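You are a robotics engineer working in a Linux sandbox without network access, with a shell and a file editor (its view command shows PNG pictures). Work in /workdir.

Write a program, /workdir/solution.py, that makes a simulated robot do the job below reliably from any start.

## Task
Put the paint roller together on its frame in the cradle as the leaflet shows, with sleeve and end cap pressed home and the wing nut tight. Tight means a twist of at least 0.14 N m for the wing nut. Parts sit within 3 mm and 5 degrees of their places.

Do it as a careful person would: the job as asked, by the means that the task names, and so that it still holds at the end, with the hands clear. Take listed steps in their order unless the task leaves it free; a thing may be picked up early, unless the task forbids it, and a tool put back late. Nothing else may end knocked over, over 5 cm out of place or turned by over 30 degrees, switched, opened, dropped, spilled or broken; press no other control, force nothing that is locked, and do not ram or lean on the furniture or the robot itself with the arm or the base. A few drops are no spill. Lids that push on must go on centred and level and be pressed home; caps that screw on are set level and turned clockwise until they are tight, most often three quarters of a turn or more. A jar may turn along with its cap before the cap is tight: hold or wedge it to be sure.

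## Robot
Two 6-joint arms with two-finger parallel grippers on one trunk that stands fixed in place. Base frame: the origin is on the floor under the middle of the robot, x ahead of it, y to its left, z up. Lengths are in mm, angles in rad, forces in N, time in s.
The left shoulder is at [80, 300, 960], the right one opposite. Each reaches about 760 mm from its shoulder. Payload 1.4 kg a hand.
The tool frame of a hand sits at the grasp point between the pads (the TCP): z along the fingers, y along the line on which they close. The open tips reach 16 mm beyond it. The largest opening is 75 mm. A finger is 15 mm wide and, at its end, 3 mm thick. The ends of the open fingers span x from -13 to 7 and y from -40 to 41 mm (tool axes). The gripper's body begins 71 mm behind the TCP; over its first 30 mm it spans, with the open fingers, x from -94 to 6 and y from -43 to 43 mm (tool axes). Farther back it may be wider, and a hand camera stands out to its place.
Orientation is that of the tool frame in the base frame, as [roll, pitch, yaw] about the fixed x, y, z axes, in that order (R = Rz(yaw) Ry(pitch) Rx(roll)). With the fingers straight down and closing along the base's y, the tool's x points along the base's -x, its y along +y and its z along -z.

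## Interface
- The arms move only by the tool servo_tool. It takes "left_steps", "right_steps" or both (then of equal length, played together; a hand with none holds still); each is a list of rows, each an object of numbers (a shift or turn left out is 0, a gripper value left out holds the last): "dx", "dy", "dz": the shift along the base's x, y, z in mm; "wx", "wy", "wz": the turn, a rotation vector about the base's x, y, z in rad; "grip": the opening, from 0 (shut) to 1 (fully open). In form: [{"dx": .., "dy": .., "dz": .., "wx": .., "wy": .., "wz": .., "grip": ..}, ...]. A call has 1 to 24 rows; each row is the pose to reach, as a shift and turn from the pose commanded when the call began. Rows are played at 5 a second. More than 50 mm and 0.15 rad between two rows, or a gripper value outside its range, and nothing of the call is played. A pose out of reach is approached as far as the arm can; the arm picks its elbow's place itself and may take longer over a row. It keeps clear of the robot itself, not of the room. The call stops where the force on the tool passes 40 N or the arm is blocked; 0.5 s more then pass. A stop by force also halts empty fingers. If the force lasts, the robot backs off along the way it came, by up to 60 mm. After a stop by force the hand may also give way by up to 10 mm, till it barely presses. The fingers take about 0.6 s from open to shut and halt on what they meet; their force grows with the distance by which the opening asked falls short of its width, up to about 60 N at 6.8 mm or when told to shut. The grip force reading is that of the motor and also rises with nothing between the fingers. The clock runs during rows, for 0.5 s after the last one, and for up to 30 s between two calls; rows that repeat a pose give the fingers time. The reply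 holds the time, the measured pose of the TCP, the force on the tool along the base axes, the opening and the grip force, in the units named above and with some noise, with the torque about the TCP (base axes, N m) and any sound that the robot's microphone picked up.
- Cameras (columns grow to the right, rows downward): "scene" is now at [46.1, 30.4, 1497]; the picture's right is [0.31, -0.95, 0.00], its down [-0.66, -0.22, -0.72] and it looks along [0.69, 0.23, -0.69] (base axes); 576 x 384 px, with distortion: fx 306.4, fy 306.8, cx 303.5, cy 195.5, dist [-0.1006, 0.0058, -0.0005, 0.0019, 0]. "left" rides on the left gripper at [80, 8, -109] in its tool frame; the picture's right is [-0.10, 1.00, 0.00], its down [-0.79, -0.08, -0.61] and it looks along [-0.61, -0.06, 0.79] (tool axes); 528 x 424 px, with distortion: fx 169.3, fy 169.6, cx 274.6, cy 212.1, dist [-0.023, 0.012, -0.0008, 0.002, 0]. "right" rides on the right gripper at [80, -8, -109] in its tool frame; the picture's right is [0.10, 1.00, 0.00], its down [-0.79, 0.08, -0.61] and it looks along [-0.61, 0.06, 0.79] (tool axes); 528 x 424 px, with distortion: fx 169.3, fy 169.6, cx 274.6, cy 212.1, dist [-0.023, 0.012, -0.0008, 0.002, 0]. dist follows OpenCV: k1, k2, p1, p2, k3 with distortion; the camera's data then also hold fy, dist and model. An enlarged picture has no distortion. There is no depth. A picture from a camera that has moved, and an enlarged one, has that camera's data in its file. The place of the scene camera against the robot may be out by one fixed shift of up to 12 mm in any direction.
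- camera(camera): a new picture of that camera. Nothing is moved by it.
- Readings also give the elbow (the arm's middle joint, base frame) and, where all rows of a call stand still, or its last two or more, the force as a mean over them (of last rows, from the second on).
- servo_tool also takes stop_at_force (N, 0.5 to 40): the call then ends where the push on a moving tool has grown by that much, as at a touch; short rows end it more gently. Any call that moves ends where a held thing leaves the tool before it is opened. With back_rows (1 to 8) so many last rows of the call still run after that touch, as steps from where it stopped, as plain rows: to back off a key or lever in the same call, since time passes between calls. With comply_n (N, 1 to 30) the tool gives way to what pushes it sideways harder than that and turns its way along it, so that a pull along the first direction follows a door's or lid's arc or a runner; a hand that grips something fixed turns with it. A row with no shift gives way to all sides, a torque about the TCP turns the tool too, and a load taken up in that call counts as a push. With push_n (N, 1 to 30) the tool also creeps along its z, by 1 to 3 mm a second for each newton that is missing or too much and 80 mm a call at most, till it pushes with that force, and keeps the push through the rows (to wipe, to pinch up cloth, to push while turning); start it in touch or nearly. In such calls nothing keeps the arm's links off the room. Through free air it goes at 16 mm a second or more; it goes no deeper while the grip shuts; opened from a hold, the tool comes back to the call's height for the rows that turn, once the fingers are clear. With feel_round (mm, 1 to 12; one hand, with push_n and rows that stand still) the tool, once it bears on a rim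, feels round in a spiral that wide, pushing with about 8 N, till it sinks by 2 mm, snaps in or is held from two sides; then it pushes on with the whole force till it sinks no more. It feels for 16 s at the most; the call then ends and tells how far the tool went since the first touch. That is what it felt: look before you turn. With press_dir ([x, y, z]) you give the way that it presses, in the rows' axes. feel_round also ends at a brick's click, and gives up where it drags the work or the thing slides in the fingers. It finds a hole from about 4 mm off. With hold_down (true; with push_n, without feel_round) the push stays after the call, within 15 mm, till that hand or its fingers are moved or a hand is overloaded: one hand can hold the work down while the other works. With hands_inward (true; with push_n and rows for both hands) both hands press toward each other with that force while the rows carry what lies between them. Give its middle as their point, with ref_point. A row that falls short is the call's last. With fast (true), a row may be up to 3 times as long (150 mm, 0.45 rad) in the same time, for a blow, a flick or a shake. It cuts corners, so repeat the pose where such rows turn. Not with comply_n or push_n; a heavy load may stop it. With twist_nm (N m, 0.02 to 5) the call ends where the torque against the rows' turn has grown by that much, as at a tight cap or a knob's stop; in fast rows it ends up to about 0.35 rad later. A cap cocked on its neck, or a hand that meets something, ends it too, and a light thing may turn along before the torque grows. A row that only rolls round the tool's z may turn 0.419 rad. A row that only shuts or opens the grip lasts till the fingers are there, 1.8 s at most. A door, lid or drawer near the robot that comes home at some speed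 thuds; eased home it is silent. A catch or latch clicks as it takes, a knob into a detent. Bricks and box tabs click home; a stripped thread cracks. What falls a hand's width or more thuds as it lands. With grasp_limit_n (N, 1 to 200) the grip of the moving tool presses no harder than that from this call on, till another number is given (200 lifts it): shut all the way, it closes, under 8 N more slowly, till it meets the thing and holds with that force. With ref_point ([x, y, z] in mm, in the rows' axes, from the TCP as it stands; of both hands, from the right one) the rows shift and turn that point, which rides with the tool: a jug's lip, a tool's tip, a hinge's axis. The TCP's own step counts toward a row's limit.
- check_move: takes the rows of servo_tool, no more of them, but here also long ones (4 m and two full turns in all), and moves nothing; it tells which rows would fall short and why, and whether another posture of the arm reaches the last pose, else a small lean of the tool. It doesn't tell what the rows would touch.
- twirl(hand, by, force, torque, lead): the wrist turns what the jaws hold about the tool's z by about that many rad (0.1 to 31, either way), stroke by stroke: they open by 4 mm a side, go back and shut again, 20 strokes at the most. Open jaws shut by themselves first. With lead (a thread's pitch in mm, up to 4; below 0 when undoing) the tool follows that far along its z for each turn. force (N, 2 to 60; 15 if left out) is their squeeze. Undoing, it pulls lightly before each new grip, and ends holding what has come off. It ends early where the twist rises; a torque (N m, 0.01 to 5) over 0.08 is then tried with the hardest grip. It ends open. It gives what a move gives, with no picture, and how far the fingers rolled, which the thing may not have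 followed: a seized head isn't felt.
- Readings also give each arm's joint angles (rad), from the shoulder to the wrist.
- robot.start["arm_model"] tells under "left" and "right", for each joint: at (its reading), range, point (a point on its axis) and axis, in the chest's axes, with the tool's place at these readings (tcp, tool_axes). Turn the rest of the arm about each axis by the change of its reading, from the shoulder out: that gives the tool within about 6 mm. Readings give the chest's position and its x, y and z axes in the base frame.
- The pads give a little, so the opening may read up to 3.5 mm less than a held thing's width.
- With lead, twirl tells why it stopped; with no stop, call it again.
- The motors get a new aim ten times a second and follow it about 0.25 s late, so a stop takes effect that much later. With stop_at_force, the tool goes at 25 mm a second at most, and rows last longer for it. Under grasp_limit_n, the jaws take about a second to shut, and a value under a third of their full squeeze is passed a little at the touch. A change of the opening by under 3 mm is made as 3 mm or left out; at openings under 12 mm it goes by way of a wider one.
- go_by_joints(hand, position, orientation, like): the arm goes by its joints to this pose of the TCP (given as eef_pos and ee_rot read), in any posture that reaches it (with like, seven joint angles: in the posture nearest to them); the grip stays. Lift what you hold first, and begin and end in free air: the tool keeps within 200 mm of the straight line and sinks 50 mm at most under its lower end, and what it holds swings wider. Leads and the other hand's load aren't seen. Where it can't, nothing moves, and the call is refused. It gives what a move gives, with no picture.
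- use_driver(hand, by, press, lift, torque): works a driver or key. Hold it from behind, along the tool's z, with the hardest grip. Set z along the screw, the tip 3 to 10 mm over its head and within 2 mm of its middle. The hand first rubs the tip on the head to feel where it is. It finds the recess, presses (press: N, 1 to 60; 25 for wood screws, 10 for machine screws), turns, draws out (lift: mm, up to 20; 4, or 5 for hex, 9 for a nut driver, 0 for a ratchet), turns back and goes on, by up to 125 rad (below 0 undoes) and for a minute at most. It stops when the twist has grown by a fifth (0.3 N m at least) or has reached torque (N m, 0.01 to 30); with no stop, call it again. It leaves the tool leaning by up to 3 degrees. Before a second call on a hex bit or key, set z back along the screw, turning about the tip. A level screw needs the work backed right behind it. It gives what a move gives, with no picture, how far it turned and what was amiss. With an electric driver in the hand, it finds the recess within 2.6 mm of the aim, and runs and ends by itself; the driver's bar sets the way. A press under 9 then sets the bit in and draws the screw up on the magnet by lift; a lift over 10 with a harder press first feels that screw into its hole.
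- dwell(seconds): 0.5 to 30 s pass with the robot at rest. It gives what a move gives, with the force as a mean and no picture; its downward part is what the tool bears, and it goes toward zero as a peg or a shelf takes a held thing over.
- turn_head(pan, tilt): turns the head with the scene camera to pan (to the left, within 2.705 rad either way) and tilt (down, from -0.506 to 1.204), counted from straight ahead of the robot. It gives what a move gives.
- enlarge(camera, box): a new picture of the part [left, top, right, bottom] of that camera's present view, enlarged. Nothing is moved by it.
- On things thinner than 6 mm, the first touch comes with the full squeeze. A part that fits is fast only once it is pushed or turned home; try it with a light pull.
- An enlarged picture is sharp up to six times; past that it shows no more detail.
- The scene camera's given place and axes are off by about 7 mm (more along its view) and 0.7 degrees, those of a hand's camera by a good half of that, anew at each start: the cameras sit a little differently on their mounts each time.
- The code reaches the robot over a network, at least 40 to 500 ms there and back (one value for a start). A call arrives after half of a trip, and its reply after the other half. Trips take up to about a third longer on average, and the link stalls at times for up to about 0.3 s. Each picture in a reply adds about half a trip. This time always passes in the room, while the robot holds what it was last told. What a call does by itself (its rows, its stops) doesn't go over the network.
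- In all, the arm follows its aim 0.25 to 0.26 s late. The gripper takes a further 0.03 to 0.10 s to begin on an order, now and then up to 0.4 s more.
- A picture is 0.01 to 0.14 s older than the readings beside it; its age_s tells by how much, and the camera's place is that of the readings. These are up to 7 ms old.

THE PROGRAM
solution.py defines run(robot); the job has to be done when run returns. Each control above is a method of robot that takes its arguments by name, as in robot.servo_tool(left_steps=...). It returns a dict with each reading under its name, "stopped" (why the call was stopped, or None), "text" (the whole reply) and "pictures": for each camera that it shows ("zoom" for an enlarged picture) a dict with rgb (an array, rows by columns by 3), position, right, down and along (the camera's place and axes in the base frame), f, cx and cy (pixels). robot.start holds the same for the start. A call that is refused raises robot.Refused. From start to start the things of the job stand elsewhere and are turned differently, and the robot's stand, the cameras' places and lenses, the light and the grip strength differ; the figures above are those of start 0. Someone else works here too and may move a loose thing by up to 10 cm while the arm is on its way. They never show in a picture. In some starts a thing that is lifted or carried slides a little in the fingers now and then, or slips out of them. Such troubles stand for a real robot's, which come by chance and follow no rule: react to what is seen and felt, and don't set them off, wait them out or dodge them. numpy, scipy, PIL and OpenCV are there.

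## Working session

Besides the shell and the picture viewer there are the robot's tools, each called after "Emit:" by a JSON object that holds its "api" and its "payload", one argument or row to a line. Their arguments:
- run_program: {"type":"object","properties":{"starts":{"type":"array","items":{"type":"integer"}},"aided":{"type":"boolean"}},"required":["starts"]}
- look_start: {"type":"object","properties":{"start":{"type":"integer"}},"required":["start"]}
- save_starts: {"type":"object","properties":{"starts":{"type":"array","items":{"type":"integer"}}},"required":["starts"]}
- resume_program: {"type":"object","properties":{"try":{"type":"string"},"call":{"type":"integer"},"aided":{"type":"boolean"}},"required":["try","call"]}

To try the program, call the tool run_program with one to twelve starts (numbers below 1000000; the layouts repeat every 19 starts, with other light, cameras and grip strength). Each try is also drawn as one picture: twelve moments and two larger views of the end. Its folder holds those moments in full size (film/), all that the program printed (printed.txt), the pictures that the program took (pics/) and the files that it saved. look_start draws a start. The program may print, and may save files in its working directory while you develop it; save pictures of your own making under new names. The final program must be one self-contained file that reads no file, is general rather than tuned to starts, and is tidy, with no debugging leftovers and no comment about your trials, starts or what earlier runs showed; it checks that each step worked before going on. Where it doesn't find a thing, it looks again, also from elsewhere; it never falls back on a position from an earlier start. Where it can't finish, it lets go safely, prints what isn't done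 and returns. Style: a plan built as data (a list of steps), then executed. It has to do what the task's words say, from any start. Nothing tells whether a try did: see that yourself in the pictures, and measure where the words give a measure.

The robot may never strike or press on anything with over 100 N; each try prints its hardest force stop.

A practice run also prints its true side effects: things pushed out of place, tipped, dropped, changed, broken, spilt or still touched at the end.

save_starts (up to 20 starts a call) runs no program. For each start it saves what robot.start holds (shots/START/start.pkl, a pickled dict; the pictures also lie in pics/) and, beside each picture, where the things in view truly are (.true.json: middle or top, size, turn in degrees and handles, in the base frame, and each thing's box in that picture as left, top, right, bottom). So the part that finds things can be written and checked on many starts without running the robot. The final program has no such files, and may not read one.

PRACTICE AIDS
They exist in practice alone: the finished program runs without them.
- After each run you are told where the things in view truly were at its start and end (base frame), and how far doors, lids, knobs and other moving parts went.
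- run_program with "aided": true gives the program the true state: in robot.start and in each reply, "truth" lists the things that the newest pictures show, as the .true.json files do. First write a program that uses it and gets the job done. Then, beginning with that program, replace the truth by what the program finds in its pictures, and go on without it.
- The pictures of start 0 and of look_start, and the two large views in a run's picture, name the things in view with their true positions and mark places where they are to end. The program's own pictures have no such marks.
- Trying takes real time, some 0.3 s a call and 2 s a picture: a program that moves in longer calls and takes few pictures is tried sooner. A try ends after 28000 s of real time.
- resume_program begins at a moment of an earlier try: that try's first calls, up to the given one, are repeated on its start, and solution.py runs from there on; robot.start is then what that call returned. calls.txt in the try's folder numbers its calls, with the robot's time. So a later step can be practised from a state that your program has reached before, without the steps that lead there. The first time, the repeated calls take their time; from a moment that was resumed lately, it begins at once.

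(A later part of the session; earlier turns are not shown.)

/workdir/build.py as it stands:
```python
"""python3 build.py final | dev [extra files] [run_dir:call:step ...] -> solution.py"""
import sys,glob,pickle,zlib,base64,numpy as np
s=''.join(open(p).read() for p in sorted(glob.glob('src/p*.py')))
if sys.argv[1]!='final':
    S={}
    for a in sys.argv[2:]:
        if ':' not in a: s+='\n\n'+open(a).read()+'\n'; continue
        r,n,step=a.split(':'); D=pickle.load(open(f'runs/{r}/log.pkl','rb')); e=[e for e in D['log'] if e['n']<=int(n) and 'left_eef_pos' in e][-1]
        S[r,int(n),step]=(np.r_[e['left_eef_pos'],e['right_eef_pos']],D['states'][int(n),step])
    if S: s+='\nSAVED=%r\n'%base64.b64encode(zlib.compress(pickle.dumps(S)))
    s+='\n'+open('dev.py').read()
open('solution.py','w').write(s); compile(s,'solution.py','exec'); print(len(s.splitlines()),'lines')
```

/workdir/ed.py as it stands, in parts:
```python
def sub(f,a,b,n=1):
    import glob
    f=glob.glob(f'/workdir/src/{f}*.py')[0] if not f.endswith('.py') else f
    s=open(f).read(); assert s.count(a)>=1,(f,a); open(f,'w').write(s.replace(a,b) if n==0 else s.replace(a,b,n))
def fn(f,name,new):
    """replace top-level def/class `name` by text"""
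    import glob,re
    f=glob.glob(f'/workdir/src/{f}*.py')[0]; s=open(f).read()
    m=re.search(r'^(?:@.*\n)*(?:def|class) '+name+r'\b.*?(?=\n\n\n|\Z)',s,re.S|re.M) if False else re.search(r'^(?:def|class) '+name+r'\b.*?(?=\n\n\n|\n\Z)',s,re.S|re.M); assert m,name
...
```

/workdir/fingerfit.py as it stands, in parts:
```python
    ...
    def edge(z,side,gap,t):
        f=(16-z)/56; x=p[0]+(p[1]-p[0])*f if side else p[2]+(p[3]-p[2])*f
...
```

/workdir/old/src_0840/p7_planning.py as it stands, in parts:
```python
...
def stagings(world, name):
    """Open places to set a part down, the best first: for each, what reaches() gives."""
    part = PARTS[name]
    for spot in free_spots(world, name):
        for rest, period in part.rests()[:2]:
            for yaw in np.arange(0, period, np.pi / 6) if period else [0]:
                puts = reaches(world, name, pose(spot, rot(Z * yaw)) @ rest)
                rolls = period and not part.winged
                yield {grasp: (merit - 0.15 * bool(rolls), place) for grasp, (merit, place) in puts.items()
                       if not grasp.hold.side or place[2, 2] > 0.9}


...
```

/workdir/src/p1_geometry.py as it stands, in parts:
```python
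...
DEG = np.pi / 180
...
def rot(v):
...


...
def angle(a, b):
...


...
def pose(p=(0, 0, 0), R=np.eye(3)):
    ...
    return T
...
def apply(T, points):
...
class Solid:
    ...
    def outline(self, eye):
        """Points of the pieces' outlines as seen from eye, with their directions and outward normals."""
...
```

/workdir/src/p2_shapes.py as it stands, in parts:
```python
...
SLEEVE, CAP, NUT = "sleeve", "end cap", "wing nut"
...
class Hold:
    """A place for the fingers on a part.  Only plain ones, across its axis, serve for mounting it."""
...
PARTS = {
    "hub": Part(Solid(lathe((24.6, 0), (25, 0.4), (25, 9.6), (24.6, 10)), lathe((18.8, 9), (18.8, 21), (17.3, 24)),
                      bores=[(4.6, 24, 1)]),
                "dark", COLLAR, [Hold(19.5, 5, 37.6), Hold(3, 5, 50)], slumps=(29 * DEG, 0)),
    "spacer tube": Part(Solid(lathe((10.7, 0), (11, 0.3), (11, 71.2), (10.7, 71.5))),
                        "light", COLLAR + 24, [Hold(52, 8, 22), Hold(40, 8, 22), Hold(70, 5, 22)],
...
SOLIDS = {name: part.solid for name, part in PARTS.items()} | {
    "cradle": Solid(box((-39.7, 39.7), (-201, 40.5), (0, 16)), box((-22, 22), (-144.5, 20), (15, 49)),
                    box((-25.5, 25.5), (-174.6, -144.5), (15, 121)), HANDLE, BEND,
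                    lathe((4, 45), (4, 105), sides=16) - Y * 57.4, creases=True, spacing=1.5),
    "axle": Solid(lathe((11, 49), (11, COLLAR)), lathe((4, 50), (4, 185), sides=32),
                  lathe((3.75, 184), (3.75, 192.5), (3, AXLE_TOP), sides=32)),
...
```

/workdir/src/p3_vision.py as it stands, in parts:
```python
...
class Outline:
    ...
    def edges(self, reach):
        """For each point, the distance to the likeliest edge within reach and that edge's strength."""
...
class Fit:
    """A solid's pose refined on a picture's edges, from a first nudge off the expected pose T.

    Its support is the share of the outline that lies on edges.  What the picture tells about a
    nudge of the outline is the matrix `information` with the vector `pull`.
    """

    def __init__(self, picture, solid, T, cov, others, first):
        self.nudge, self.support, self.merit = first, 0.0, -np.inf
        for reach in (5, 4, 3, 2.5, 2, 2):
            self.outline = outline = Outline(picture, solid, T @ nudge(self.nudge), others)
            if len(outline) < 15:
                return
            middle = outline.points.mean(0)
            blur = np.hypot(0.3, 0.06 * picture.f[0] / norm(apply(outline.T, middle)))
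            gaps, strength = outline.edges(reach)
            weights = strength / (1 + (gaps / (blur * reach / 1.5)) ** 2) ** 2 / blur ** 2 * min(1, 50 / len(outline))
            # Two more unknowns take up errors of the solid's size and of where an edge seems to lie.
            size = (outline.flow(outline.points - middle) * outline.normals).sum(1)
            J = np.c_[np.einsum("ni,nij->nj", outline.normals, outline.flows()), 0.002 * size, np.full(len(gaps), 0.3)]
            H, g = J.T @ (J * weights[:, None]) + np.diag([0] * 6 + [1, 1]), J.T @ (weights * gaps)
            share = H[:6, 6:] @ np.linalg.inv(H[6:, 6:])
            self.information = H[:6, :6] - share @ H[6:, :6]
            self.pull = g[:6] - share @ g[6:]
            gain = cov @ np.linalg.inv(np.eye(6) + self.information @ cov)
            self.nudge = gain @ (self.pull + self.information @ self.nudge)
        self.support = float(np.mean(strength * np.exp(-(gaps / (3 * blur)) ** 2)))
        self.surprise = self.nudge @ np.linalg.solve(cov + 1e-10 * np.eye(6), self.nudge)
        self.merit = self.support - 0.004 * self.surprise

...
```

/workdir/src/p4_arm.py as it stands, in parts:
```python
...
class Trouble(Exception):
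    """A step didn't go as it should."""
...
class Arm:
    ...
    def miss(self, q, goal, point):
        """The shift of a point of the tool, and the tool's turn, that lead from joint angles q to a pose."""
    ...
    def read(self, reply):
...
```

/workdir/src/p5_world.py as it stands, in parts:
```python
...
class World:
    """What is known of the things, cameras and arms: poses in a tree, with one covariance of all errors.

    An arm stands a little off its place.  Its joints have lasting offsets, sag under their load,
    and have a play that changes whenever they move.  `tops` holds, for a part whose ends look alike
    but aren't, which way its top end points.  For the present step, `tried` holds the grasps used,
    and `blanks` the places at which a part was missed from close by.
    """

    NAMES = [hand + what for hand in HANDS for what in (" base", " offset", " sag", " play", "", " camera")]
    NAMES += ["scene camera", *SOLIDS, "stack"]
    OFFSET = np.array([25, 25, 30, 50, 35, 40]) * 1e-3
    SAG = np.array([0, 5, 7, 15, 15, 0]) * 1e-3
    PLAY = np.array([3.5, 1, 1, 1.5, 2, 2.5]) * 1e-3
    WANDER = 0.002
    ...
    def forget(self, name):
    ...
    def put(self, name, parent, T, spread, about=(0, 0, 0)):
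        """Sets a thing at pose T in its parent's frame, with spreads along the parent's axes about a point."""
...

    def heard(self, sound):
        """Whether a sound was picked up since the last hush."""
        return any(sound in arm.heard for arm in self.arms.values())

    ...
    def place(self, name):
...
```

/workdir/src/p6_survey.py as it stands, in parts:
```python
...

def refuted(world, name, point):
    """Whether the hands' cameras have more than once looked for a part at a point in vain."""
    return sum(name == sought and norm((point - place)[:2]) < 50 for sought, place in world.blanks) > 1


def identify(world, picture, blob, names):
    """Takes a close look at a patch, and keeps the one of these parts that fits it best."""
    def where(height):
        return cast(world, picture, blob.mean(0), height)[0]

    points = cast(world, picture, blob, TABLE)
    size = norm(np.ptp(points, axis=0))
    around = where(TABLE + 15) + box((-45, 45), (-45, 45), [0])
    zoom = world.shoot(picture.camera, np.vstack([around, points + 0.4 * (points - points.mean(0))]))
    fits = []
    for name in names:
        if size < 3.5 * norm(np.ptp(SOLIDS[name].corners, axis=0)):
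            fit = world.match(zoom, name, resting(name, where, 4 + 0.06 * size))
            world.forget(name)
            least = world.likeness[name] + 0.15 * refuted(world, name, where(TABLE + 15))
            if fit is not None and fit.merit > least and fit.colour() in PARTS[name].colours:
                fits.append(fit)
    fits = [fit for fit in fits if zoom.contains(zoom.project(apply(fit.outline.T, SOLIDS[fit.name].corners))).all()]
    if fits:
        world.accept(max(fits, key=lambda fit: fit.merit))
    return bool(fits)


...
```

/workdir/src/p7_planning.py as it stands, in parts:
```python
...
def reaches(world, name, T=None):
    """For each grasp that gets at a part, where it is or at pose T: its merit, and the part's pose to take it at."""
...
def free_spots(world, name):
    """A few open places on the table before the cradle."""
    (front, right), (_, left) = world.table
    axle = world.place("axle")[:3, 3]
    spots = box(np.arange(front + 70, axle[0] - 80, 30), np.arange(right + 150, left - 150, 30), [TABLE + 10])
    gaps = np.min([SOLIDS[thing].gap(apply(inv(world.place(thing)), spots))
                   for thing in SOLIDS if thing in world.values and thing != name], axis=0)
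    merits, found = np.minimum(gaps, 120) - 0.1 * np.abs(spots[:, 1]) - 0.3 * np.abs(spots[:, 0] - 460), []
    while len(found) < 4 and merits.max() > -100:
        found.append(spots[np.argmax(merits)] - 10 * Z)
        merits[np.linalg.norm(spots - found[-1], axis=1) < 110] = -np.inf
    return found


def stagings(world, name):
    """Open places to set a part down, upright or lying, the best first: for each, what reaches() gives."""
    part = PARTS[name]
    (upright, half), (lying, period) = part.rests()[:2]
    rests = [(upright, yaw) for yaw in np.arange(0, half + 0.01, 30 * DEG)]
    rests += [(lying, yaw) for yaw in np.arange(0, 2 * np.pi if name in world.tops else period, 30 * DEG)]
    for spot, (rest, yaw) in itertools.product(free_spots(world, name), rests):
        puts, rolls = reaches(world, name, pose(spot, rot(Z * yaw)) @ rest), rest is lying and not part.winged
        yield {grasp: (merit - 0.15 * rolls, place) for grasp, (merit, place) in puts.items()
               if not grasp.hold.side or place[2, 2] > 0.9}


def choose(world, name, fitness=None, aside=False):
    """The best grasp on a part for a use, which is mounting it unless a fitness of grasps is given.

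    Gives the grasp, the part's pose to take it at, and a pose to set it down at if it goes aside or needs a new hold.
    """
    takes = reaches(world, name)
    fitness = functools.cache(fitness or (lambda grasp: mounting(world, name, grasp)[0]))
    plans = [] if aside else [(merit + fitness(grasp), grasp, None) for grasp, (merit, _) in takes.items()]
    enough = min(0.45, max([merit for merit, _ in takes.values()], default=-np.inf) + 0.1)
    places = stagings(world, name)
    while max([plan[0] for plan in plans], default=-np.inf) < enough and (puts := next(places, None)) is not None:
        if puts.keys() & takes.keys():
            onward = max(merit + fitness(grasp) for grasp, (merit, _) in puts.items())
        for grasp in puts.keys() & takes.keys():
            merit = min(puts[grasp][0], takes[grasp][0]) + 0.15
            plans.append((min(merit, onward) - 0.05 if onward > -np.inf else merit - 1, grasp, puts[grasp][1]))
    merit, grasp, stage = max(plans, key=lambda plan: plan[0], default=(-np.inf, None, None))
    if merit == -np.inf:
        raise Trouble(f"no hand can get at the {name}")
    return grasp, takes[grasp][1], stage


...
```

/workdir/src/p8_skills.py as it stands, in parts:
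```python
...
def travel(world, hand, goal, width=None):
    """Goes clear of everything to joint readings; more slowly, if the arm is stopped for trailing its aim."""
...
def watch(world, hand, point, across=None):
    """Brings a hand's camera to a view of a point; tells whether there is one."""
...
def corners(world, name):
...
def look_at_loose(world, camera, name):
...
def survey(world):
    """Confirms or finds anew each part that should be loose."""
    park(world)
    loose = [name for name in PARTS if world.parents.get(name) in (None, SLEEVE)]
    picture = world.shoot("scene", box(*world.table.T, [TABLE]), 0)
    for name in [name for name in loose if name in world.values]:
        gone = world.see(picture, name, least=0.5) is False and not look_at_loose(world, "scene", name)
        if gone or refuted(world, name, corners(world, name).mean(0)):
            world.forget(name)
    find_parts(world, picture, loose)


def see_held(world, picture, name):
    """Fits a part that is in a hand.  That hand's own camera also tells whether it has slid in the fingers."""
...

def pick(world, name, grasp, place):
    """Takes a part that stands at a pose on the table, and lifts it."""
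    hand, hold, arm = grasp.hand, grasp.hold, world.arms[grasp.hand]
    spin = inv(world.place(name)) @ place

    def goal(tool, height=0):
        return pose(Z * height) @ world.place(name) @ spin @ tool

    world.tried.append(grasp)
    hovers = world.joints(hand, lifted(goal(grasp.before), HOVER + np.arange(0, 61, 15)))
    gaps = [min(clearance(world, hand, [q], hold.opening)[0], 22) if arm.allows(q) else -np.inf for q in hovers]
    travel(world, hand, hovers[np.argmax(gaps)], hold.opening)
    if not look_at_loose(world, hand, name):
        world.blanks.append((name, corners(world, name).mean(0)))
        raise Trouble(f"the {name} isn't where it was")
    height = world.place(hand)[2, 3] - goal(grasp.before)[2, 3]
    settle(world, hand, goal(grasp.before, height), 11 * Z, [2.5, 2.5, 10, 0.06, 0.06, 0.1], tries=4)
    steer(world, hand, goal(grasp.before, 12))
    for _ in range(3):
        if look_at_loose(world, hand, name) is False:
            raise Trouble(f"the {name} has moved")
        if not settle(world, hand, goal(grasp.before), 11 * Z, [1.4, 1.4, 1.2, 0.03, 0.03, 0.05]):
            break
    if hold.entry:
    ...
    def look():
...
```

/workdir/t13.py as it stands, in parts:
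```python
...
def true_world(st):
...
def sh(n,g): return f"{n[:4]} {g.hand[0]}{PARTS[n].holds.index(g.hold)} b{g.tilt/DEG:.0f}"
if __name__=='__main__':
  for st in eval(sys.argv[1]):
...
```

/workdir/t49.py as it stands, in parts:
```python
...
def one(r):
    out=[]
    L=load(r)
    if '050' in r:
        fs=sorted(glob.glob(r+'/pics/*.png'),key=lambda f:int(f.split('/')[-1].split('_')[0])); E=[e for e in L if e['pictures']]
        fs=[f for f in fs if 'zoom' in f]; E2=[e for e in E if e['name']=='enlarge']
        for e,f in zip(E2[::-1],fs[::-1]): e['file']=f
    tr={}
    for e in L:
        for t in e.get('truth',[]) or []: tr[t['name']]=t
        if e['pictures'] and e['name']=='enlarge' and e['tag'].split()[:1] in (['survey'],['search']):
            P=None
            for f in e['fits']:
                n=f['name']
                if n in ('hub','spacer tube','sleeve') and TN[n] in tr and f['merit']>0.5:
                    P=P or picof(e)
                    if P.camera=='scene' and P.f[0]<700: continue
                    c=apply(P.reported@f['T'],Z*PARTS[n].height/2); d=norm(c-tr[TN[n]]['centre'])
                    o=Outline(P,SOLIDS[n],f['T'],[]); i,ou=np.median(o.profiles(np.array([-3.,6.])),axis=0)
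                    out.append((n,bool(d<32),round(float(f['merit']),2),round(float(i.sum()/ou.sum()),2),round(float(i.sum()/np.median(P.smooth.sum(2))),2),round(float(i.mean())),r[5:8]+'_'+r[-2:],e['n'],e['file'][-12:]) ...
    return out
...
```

```bash
cd /workdir && cp -r src old/src_1440 && cat > t52.py <<'E'
exec(open('t13.py').read().split("if __name__")[0])
for st in eval(sys.argv[1]):
    w=true_world(st)
    for n in ('hub','spacer tube'): w.put(n,'axle',pose(Z*PARTS[n].seat),np.zeros(6))
    sp=free_spots(w,SLEEVE)[0]; w.put(SLEEVE,None,pose(sp),np.zeros(6)); w.put(CAP,SLEEVE,pose(Z*87),np.zeros(6))
    t0=time.time(); g,_,S=choose(w,CAP,aside=True); tk=reaches(w,CAP)
    print(st,'front',round(w.table[0,0]),'sleeve',sp[:2].round(),sh(CAP,g),f'm{tk[g][0]:.2f} stage tilt {angle(S[:3,2],Z)/DEG:.0f}',S[:2,3].round(),f'put {reaches(w,CAP,S)[g][0]:.2f} {time.time()-t0:.0f}s',end=' | ')
    for spot in free_spots(w,CAP):
        puts=reaches(w,CAP,pose(spot)); both=[(min(puts[g][0],tk[g][0]),sh(CAP,g)) for g in puts.keys()&tk.keys()]
        print(spot[:2].round(),'%.2f %s'%max(both,default=(-9,'')),end='; ')
    print(flush=True)
E
(python3 t52.py "range(0,10)" > t52a.out &  python3 t52.py "range(10,19)" > t52b.out; wait); cat t52a.out t52b.out
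```

```text
0 front 413 sleeve [483. 253.] end  l0 b4 m0.34 stage tilt 0 [483.  73.] put 0.53 3s | [483.  73.] 0.34 end  l0 b4; [483. 403.] 0.34 end  l0 b4; [483. -47.] 0.34 end  l0 b20; [ 483. -167.] 0.34 end  l0 b40; 
1 front 363 sleeve [433. 103.] end  l0 b4 m0.34 stage tilt 0 [463. 253.] put 0.55 18s | [463. 253.] 0.34 end  l0 b4; [463. 373.] 0.34 end  l0 b4; [ 493. -107.] 0.34 end  r0 b52; [433.  13.] 0.34 end  l0 b4; 
2 front 313 sleeve [473. 243.] end  l0 b4 m0.34 stage tilt 0 [383.  33.] put 0.55 18s | [383.  33.] 0.34 end  l0 b4; [473. 123.] 0.34 end  l0 b4; [ 383. -237.] 0.34 end  l0 b36; [383. 333.] 0.34 end  l0 b4; 
3 front 363 sleeve [ 433. -137.] end  r0 b4 m0.34 stage tilt 0 [433. -47.] put 0.55 21s | [463. 253.] 0.34 end  l0 b52; [463. 373.] 0.34 end  l0 b52; [433. -47.] 0.34 end  r0 b4; [493. 133.] 0.34 end  l0 b52; 
4 front 313 sleeve [383.  93.] end  l0 b0 m0.35 stage tilt 0 [473. 303.] put 0.55 3s | [473. 303.] 0.35 end  l0 b0; [473. 423.] 0.35 end  l0 b0; [443. 183.] 0.35 end  l0 b0; [443.  33.] 0.35 end  l0 b0; 
5 front 363 sleeve [433.  13.] end  r0 b52 m0.34 stage tilt 0 [463. 163.] put 0.49 3s | [463. 163.] 0.34 end  r0 b52; [ 433. -137.] 0.34 end  r0 b52; [463. 283.] 0.34 end  l0 b52; [523.  43.] 0.34 end  l0 b52; 
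6 front 313 sleeve [383.  -7.] end  r0 b8 m0.34 stage tilt 0 [443. -97.] put 0.49 7s | [473. 293.] 0.34 end  l0 b8; [443. -97.] 0.34 end  r0 b8; [383. 383.] 0.34 end  l0 b8; [443.  53.] 0.34 end  l0 b8; 
7 front 363 sleeve [463. 233.] end  l0 b4 m0.34 stage tilt 0 [463. 383.] put 0.55 6s | [ 433. -187.] 0.34 end  l0 b36; [463. 383.] 0.34 end  l0 b4; [433. 113.] 0.34 end  l0 b4; [433. -67.] 0.34 end  l0 b16; 
8 front 313 sleeve [443. 153.] end  l0 b40 m0.34 stage tilt 0 [473. 303.] put 0.55 26s | [473. 303.] 0.34 end  l0 b40; [ 383. -237.] 0.34 end  l0 b40; [443.  33.] 0.34 end  l0 b40; [ 443. -117.] 0.34 end  l0 b40; 
9 front 363 sleeve [433. 153.] end  l0 b56 m0.34 stage tilt 90 [463. 290.] put 0.50 3s | [463. 303.] 0.34 end  l0 b40; [463. 423.] 0.34 end  l0 b40; [433. -27.] 0.34 end  l0 b40; [493.  93.] 0.34 end  l0 b4; 
10 front 363 sleeve [463. 303.] end  l0 b4 m0.34 stage tilt 0 [433.   3.] put 0.54 3s | [433.   3.] 0.34 end  l0 b4; [ 433. -117.] 0.34 end  l0 b24; [463. 453.] 0.34 end  l0 b4; [463. 123.] 0.34 end  l0 b4; 
11 front 363 sleeve [463. 283.] end  l0 b4 m0.34 stage tilt 0 [433.  73.] put 0.55 2s | [433.  73.] 0.34 end  l0 b4; [ 463. -167.] 0.34 end  l0 b36; [463. 433.] 0.34 end  l0 b4; [433. -47.] 0.34 end  l0 b4; 
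12 front 263 sleeve [423. 283.] end  l0 b-4 m0.35 stage tilt 0 [333. -17.] put 0.55 24s | [333. -17.] 0.35 end  l0 b-4; [ 333. -137.] 0.35 end  l0 b-4; [423. 433.] 0.35 end  l0 b-4; [423. 193.] 0.35 end  l0 b-4; 
13 front 263 sleeve [423. 103.] end  l0 b4 m0.34 stage tilt 0 [423. 253.] put 0.55 3s | [423. 253.] 0.34 end  l0 b4; [ 333. -167.] 0.34 end  r0 b52; [333.  13.] 0.34 end  l0 b4; [ 333. -287.] 0.34 end  r0 b52; 
14 front 313 sleeve [383.  -7.] end  r0 b8 m0.34 stage tilt 0 [ 413. -127.] put 0.55 20s | [473. 203.] 0.34 end  l0 b8; [473. 323.] 0.34 end  l0 b8; [ 413. -127.] 0.34 end  r0 b8; [383. 113.] 0.34 end  l0 b8; 
15 front 363 sleeve [463. 103.] end  l0 b8 m0.34 stage tilt 0 [463. 253.] put 0.55 15s | [463. 253.] 0.34 end  l0 b8; [ 433. -317.] 0.34 end  r0 b52; [ 433. -137.] 0.34 end  l0 b40; [463.  13.] 0.34 end  l0 b8; 
16 front 313 sleeve [473. 153.] end  l0 b40 m0.34 stage tilt 0 [383.   3.] put 0.55 22s | [383.   3.] 0.34 end  l0 b40; [473. 303.] 0.34 end  l0 b40; [ 413. -267.] 0.34 end  l0 b48; [473. -87.] 0.34 end  l0 b40; 
17 front 313 sleeve [473. 153.] end  l0 b56 m0.34 stage tilt 90 [376. 202.] put 0.51 19s | [383.   3.] 0.34 end  l0 b40; [473. 303.] 0.34 end  l0 b40; [ 383. -117.] 0.34 end  l0 b40; [383. 213.] 0.34 end  l0 b40; 
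18 front 313 sleeve [473. 243.] end  l0 b4 m0.34 stage tilt 0 [383.  33.] put 0.55 7s | [ 383. -147.] 0.34 end  l0 b20; [383.  33.] 0.34 end  l0 b4; [473. 123.] 0.34 end  l0 b4; [ 383. -267.] 0.34 end  l0 b44; 
```

```bash
cd /workdir && time python3 t51.py 2>&1 | cut -c1-420; awk 'length>120' solution.py; cat runs/052_start128/printed.txt | head
```

```text
hub true 82 [0.63 0.83 0.87] [0.64 0.83 0.88] [0.64 0.84 0.88] [0.41 0.65 0.78]
   lowest [(0.63, 0.64, 0.64, 0.46, '049_62', 75, 'scene'), (0.66, 0.67, 0.69, 0.41, '049_62', 88, 'right'), (0.83, 0.83, 0.82, 0.74, '049_62', 421, 'left'), (0.82, 0.82, 0.83, 0.65, '049_62', 401, 'scene')]
   false 2 [(0.51, 0.55, 0.5, 0.32, '049_71', 24, 'scene'), (0.42, 0.45, 0.41, 0.16, '048_55', 23, 'scene')]
spacer tube true 53 [0.72 0.76 0.85] [0.75 0.77 0.86] [0.7  0.76 0.84] [0.36 0.49 0.65]
   lowest [(0.75, 0.76, 0.7, 0.36, '051_78', 31, 'scene'), (0.78, 0.79, 0.74, 0.44, '049_59', 29, 'scene'), (0.72, 0.75, 0.75, 0.5, '048_52', 100, 'scene'), (0.77, 0.78, 0.76, 0.49, '049_72', 26, 'scene')]
   false 11 [(0.6, 0.6, 0.44, 0.14, '049_71', 28, 'scene'), (0.56, 0.57, 0.49, 0.31, '047_38', 24, 'scene'), (0.51, 0.51, 0.38, 0.11, '048_55', 28, 'scene'), (0.5, 0.51, 0.44, 0.14, '048_44', 22, 'scene'), (0.48, 0.5, 0.43, 0.08, '048_52', 22, 'scene'), (0.48, 0.48, 0.43, 0.13, '049_68', 24, 'scene')]
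sleeve true 140 [0.68 0.73 0.84] [0.68 0.73 0.85] [0.66 0.72 0.83] [0.11 0.45 0.7 ]
   lowest [(0.68, 0.68, 0.66, 0.31, '048_55', 165, 'scene'), (0.69, 0.7, 0.69, 0.42, '051_82', 158, 'scene'), (0.72, 0.72, 0.7, 0.43, '047_47', 144, 'scene'), (0.7, 0.7, 0.7, 0.46, '048_52', 175, 'scene')]
   false 1 [(0.44, 0.46, 0.45, 0.14, '051_94', 155, 'scene')]
end cap true 108 [0.56 0.61 0.89] [0.56 0.61 0.89] [0.61 0.65 0.89] [0.16 0.32 0.8 ]
   lowest [(0.57, 0.57, 0.61, 0.17, '049_68', 267, 'scene'), (0.58, 0.58, 0.61, 0.28, '049_68', 345, 'scene'), (0.56, 0.56, 0.61, 0.22, '049_68', 516, 'scene'), (0.57, 0.57, 0.61, 0.16, '049_68', 689, 'scene')]
   false 49 [(0.6, 0.61, 0.54, 0.29, '049_72', 645, 'right'), (0.5, 0.54, 0.51, 0.19, '049_71', 24, 'scene'), (0.48, 0.48, 0.39, 0.17, '049_72', 847, 'right'), (0.47, 0.5, 0.46, 0.21, '048_55', 23, 'scene'), (0.47, 0.48, 0.41, 0.13, '049_72', 306, 'scene'), (0.47, 0.48, 0.42, 0.12, '049_72', 320, 'scene')]
bush true 53 [0.8  0.83 0.87] [0.8  0.83 0.87] [0.81 0.82 0.88] [0.5  0.58 0.7 ]
   lowest [(0.81, 0.81, 0.81, 0.5, '047_50', 59, 'scene'), (0.8, 0.8, 0.81, 0.58, '048_52', 25, 'scene'), (0.82, 0.82, 0.82, 0.53, '047_50', 406, 'scene'), (0.83, 0.83, 0.82, 0.67, '048_69', 59, 'scene')]
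   false 11 [(0.62, 0.64, 0.62, 0.39, '048_57', 25, 'scene'), (0.59, 0.6, 0.59, 0.39, '047_38', 27, 'scene'), (0.59, 0.6, 0.59, 0.41, '048_44', 25, 'scene'), (0.59, 0.61, 0.59, 0.35, '049_76', 25, 'scene'), (0.46, 0.48, 0.45, 0.14, '047_20', 31, 'scene'), (0.45, 0.47, 0.46, 0.1, '048_45', 25, 'scene')]
wing nut true 84 [0.59 0.62 0.71] [0.6  0.62 0.71] [0.62 0.63 0.71] [0.42 0.43 0.56]
   lowest [(0.64, 0.64, 0.62, 0.46, '047_20', 442, 'scene'), (0.59, 0.6, 0.62, 0.46, '048_45', 508, 'scene'), (0.6, 0.6, 0.63, 0.46, '047_46', 29, 'scene'), (0.62, 0.62, 0.63, 0.5, '047_53', 607, 'scene')]
   false 2 [(0.43, 0.43, 0.44, 0.28, '049_68', 24, 'scene'), (0.42, 0.44, 0.42, 0.24, '049_73', 24, 'scene')]
              "yellow", COLLAR + 96, [Hold(24, 5, 46), Hold(4, 5, 37.5)], likeness=0.55, snug=14, slumps=(0, -16 * DEG)),
mount: the spacer tube isn't where it was
mount: the spacer tube isn't where it was
mount: no hand can get at the spacer tube
mount: no hand can get at the spacer tube
mount: no hand can get at the spacer tube
mount: the spacer tube isn't seen
mount: the spacer tube isn't where it was
mount: the spacer tube isn't where it was
Not done: mount spacer tube
Not done: find_top
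real	0m9.883s
user	0m17.151s
sys	0m0.907s
```

```bash
cd /workdir && cat > e60.py <<'E'
from ed import *
sub('p2','''[Hold(24, 5, 46), Hold(4, 5, 37.5)], likeness=0.55, snug=14, slumps=(0, -16 * DEG)),''','''[Hold(24, 5, 46), Hold(4, 5, 37.5)],
              likeness=0.55, snug=14, slumps=(0, -16 * DEG)),''')
sub('p3','''    Its support is the share of the outline that lies on edges.  What the picture tells about a
    nudge of the outline is the matrix `information` with the vector `pull`.
''','''    Its support is the share of the outline that lies on edges; in `all_round`, short sides count as
    much as long ones.  What the picture tells about a nudge is the matrix `information` with the vector `pull`.
''')
sub('p3','''        self.support = float(np.mean(strength * np.exp(-(gaps / (3 * blur)) ** 2)))
''','''        hits = strength * np.exp(-(gaps / (3 * blur)) ** 2)
        self.support = float(hits.mean())
        self.all_round = float(np.average(hits, weights=1 / np.exp(4 * outline.normals @ outline.normals.T).sum(1)))
''')
sub('p3','''self.nudge, self.support, self.merit = first, 0.0, -np.inf''','''self.nudge, self.support, self.all_round, self.merit = first, 0.0, 0.0, -np.inf''')
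sub('p6','''fit is not None and fit.merit > least and''','''fit is not None and min(fit.merit, fit.all_round) > least and''')
sub('p6','''def refuted(world, name, point):
    """Whether the hands' cameras have more than once looked for a part at a point in vain."""''','''def refuted(world, name, point):
    """Whether the hands have more than once gone for a part at a point in vain."""''')
sub('p5','''and `blanks` the places at which a part was missed from close by.''','''and `blanks` the places at which the hands went for a part in vain.''')
sub('p5','''    def heard(self, sound):''','''    def miss(self, name):
        self.blanks.append((name, apply(self.place(name), SOLIDS[name].centre)))

    def heard(self, sound):''')
sub('p7','''    world.forget(name)
    raise Trouble(f"no hand can get at the {name}")


def mounting''','''    world.miss(name)
    world.forget(name)
    raise Trouble(f"no hand can get at the {name}")


def mounting''')
sub('p7','''    """A few open places on the table before the cradle."""''','''    """A few open places on the table, before the cradle and off the front edge."""''')
sub('p7','''    merits, found = np.minimum(gaps, 120) - 0.1 * np.abs(spots[:, 1]) - 0.3 * np.abs(spots[:, 0] - 460), []
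''','''    gaps = np.minimum(gaps, spots[:, 0] - front + 30)
    merits, found = np.minimum(gaps, 120) - 0.1 * np.abs(spots[:, 1]) - 0.3 * np.abs(spots[:, 0] - 460), []
''')
sub('p7','''def stagings(world, name):''','''def rolls(name, T):
    """Whether a part at a pose on the table could roll away."""
    return abs(T[2, 2]) < 0.9 and not PARTS[name].winged


def stagings(world, name):''')
sub('p7','''        puts, rolls = reaches(world, name, pose(spot, rot(Z * yaw)) @ rest), rest is lying and not part.winged
        yield {grasp: (merit - 0.15 * rolls, place) for grasp, (merit, place) in puts.items()
''','''        puts = reaches(world, name, pose(spot, rot(Z * yaw)) @ rest)
        yield {grasp: (merit - 0.15 * rolls(name, rest), place) for grasp, (merit, place) in puts.items()
''')
sub('p7','''            merit = min(puts[grasp][0], takes[grasp][0]) + 0.15
            plans.append((min(merit, onward) - 0.05 if onward > -np.inf else merit - 1, grasp, puts[grasp][1]))
''','''            merit, stage = puts[grasp]
            merit = min(merit, takes[grasp][0] - 0.1 * rolls(name, stage)) + 0.15
            plans.append((min(merit, onward) - 0.05 if onward > -np.inf else merit - 1, grasp, stage))
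''')
sub('p8','''def pick(world, name, grasp, place):''','''def confirm(world, hand, name):
    """Sees that a part is in its place by a hovering hand; from elsewhere, if it doesn't show from there."""
    found, hover, width = look_at_loose(world, hand, name), world.arms[hand].q, world.arms[hand].width
    if not found and watch(world, hand, corners(world, name).mean(0)):
        world.look(hand, "cradle")
        found = look_at_loose(world, hand, name)
        if found is not False:
            travel(world, hand, hover, width)
            world.look(hand, "cradle")
    if found is False:
        world.miss(name)
        raise Trouble(f"the {name} isn't where it was")


def pick(world, name, grasp, place):''')
sub('p8','''    if not look_at_loose(world, hand, name):
        world.blanks.append((name, corners(world, name).mean(0)))
        raise Trouble(f"the {name} isn't where it was")
    height =''','''    confirm(world, hand, name)
    height =''')
E
python3 e60.py && (python3 t52.py "range(0,10)" > t52a.out &  python3 t52.py "range(10,19)" > t52b.out; wait); cut -d'|' -f1 t52a.out t52b.out; cat t48.py
```

```text
0 front 413 sleeve [513. 253.] end  l0 b8 m0.34 stage tilt 0 [483.  43.] put 0.53 3s 
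1 front 363 sleeve [463. 103.] end  l0 b8 m0.34 stage tilt 0 [463. 253.] put 0.55 20s 
2 front 313 sleeve [473. 243.] end  l0 b4 m0.34 stage tilt 0 [413.   3.] put 0.55 22s 
3 front 363 sleeve [ 463. -137.] end  r0 b40 m0.34 stage tilt 0 [433. -47.] put 0.51 8s 
4 front 313 sleeve [473. 303.] end  l0 b4 m0.34 stage tilt 0 [413.  93.] put 0.55 4s 
5 front 363 sleeve [463. 103.] end  l0 b8 m0.34 stage tilt 0 [463. 253.] put 0.55 17s 
6 front 313 sleeve [413.  -7.] end  r0 b8 m0.34 stage tilt 0 [443. -97.] put 0.49 9s 
7 front 363 sleeve [463. 233.] end  l0 b4 m0.34 stage tilt 0 [463. 383.] put 0.55 7s 
8 front 313 sleeve [443. 153.] end  l0 b40 m0.34 stage tilt 0 [473. 303.] put 0.55 24s 
9 front 363 sleeve [463. 153.] end  l0 b40 m0.34 stage tilt 0 [463. 303.] put 0.55 9s 
10 front 363 sleeve [463. 303.] end  l0 b4 m0.34 stage tilt 0 [463.   3.] put 0.50 4s 
11 front 363 sleeve [463. 283.] end  l0 b4 m0.34 stage tilt 0 [463.  73.] put 0.55 3s 
12 front 263 sleeve [423. 283.] end  l0 b-4 m0.35 stage tilt 0 [363. -17.] put 0.55 28s 
13 front 263 sleeve [423. 103.] end  l0 b4 m0.34 stage tilt 0 [423. 253.] put 0.55 2s 
14 front 313 sleeve [ 413. -127.] end  r0 b0 m0.35 stage tilt 0 [383.  23.] put 0.55 8s 
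15 front 363 sleeve [463. 103.] end  l0 b8 m0.34 stage tilt 0 [463. 253.] put 0.55 17s 
16 front 313 sleeve [473. 153.] end  l0 b40 m0.34 stage tilt 0 [413.   3.] put 0.55 17s 
17 front 313 sleeve [473. 153.] end  l0 b40 m0.34 stage tilt 0 [413.   3.] put 0.55 18s 
18 front 313 sleeve [473. 243.] end  l0 b4 m0.34 stage tilt 0 [383.  33.] put 0.55 9s 
exec(open('t13.py').read().split("if __name__")[0])
for st in (5,11,2):
  for n in ('hub','end cap','wing nut'):
    for k,(T,per) in enumerate(PARTS[n].rests()):
      for yaw in ((0,) if not per else (0,100,200,290)):
        w=true_world(st)
        for m in list(PARTS)[:list(PARTS).index(n)]: w.put(m,'axle',pose(Z*PARTS[m].seat),np.zeros(6))
        P=pose((470,60,740),rot(Z*yaw*DEG))@T; w.put(n,None,P,np.zeros(6)); out=[f'{angle(P[:3,2],Z)/DEG:.0f}']; t0=time.time()
        for m in list(PARTS)[list(PARTS).index(n)+1:]:
            if norm((w.place(m)-P)[:2,3])<90: w.forget(m)
        try:
            for i in range(4):
                g,pl,S=choose(w,n); out.append(sh(n,g))
                if S is None: out.append('OK'); break
                out.append(f'{angle(S[:3,2],Z)/DEG:.0f}'); w.put(n,None,S,np.zeros(6))
        except Trouble as e: out.append(str(e))
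        print(st,n,k,yaw,*out,f'{time.time()-t0:.0f}s',flush=True)
  break
```

```bash
cd /workdir && cat > t53.py <<'E'
exec(open('t13.py').read().split("if __name__")[0])
def chain(w,n,fit=None):
    out=[]
    try:
        for i in range(4):
            if not reaches(w,n): out.append('BLOCKED'); break
            tk=reaches(w,n); g,pl,S=choose(w,n,fit); out.append(sh(n,g)[5:]+f' {tk[g][0]:.2f}')
            if S is None: out.append('+%.2f'%(fit(g) if fit else mounting(w,n,g)[0])); break
            out.append(f'>{angle(S[:3,2],Z)/DEG:.0f}>'); w.put(n,None,S,np.zeros(6))
            if n in w.tops: w.tops[n]=S[:3,2]
    except Trouble as e: out.append(str(e))
    return ' '.join(out)
for st in eval(sys.argv[1]):
    w=true_world(st)
    for n in ('hub','spacer tube'): w.put(n,'axle',pose(Z*PARTS[n].seat),np.zeros(6))
    sp=free_spots(w,SLEEVE)[0]; puts=reaches(w,SLEEVE,pose(sp))
    print(st,sp[:2].round(),'stand:',chain(w,SLEEVE,lambda g: puts[g][0]-0.2 if g in puts else -np.inf),end=' | ')
    w.put(SLEEVE,None,pose(sp),np.zeros(6))
    print('cap:',chain(w,CAP,lambda g: mounting(w,CAP,g,SLEEVE)[0]),end=' | ')
    w.put(CAP,None,pose(free_spots(w,CAP)[0]),np.zeros(6))
    for s in (1,-1):
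        w.put(SLEEVE,None,pose(sp),np.zeros(6)); w.tops[SLEEVE]=s*Z
        print('up:' if s>0 else 'down:',chain(w,SLEEVE),end=' | ')
    print(flush=True)
E
time (python3 t53.py "range(0,10)" > t52a.out &  python3 t53.py "range(10,19)" > t52b.out; wait); cat t52a.out t52b.out
```

```text
0 [513. 253.] stand: l0 b-48 0.52 +0.29 | cap: l0 b24 0.55 +0.20 | up: l0 b56 0.55 +0.20 | down: l0 b136 0.49 >90> l0 b92 0.55 +0.20 | 
1 [463. 103.] stand: l0 b136 0.53 +0.29 | cap: r0 b32 0.55 +0.20 | up: l0 b48 0.55 +0.20 | down: r0 b140 0.46 >90> l0 b88 0.45 +0.20 | 
2 [473. 243.] stand: l0 b132 0.51 +0.30 | cap: l0 b24 0.55 +0.19 | up: r0 b56 0.55 +0.20 | down: l0 b132 0.50 >90> l0 b88 0.54 +0.20 | 
3 [ 463. -137.] stand: l0 b140 0.52 +0.12 | cap: l0 b36 0.55 +0.19 | up: l0 b48 0.55 +0.20 | down: r0 b132 0.48 >90> r0 b92 0.54 +0.17 | 
4 [473. 303.] stand: l0 b60 0.51 +0.35 | cap: l0 b24 0.55 +0.20 | up: l0 b36 0.55 +0.19 | down: l0 b136 0.50 >90> l0 b84 0.55 +0.19 | 
5 [463. 103.] stand: l4 b60 -0.08 >0> l0 b0 0.55 +0.35 | cap: r0 b32 0.55 +0.20 | up: r0 b52 0.55 +0.20 | down: l0 b132 0.49 >90> l0 b88 0.54 +0.20 | 
6 [413.  -7.] stand: l0 b-56 0.51 +0.28 | cap: r0 b28 0.55 +0.20 | up: r0 b52 0.55 +0.20 | down: r0 b132 0.49 >90> l0 b84 0.46 +0.19 | 
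7 [463. 233.] stand: l0 b60 0.49 +0.35 | cap: l0 b40 0.55 +0.20 | up: l0 b52 0.55 +0.20 | down: l0 b132 0.50 >90> l0 b88 0.55 +0.20 | 
8 [443. 153.] stand: l0 b56 0.48 +0.35 | cap: l0 b28 0.53 +0.20 | up: r0 b48 0.55 +0.20 | down: l0 b132 0.50 >90> l0 b88 0.54 +0.20 | 
9 [463. 153.] stand: l0 b60 0.49 +0.35 | cap: l0 b28 0.55 +0.20 | up: l0 b44 0.55 +0.20 | down: l0 b132 0.49 >90> l0 b88 0.46 +0.20 | 
10 [463. 303.] stand: l1 b68 0.23 +0.33 | cap: l0 b24 0.55 +0.20 | up: l0 b44 0.55 +0.20 | down: l0 b136 0.50 >90> l0 b88 0.55 +0.20 | 
11 [463. 283.] stand: l0 b-56 0.49 +0.29 | cap: l0 b24 0.55 +0.19 | up: l0 b48 0.55 +0.20 | down: l0 b136 0.50 >90> l0 b88 0.55 +0.20 | 
12 [423. 283.] stand: l0 b60 0.51 +0.35 | cap: l0 b24 0.55 +0.19 | up: l0 b28 0.55 +0.20 | down: l0 b132 0.50 >90> l0 b80 0.55 +0.20 | 
13 [423. 103.] stand: l0 b132 0.53 +0.30 | cap: l0 b24 0.55 +0.20 | up: r0 b32 0.55 +0.20 | down: l0 b132 0.49 >90> l0 b88 0.54 +0.20 | 
14 [ 413. -127.] stand: l0 b-56 0.52 +0.24 | cap: l0 b28 0.55 +0.20 | up: r0 b52 0.55 +0.20 | down: r0 b132 0.50 >90> r0 b88 0.54 +0.17 | 
15 [463. 103.] stand: l0 b60 0.50 +0.35 | cap: r0 b32 0.55 +0.20 | up: r0 b52 0.55 +0.20 | down: l0 b132 0.49 >90> l0 b88 0.54 +0.20 | 
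16 [473. 153.] stand: l0 b132 0.53 +0.29 | cap: l0 b24 0.55 +0.20 | up: r0 b48 0.55 +0.20 | down: l0 b132 0.49 >90> l0 b88 0.54 +0.20 | 
17 [473. 153.] stand: l0 b132 0.53 +0.29 | cap: l0 b24 0.55 +0.20 | up: r0 b48 0.55 +0.20 | down: l0 b132 0.49 >90> l0 b88 0.54 +0.20 | 
18 [473. 243.] stand: l0 b60 0.49 +0.35 | cap: l0 b40 0.55 +0.19 | up: r0 b56 0.55 +0.20 | down: l0 b132 0.50 >90> l0 b88 0.55 +0.20 | 
real	3m38.485s
user	6m37.102s
sys	0m11.755s
```

```bash
cd /workdir && python3 build.py dev && python3 -c "import ast;ast.parse(open('solution.py').read())"
```

```text
2290 lines
```

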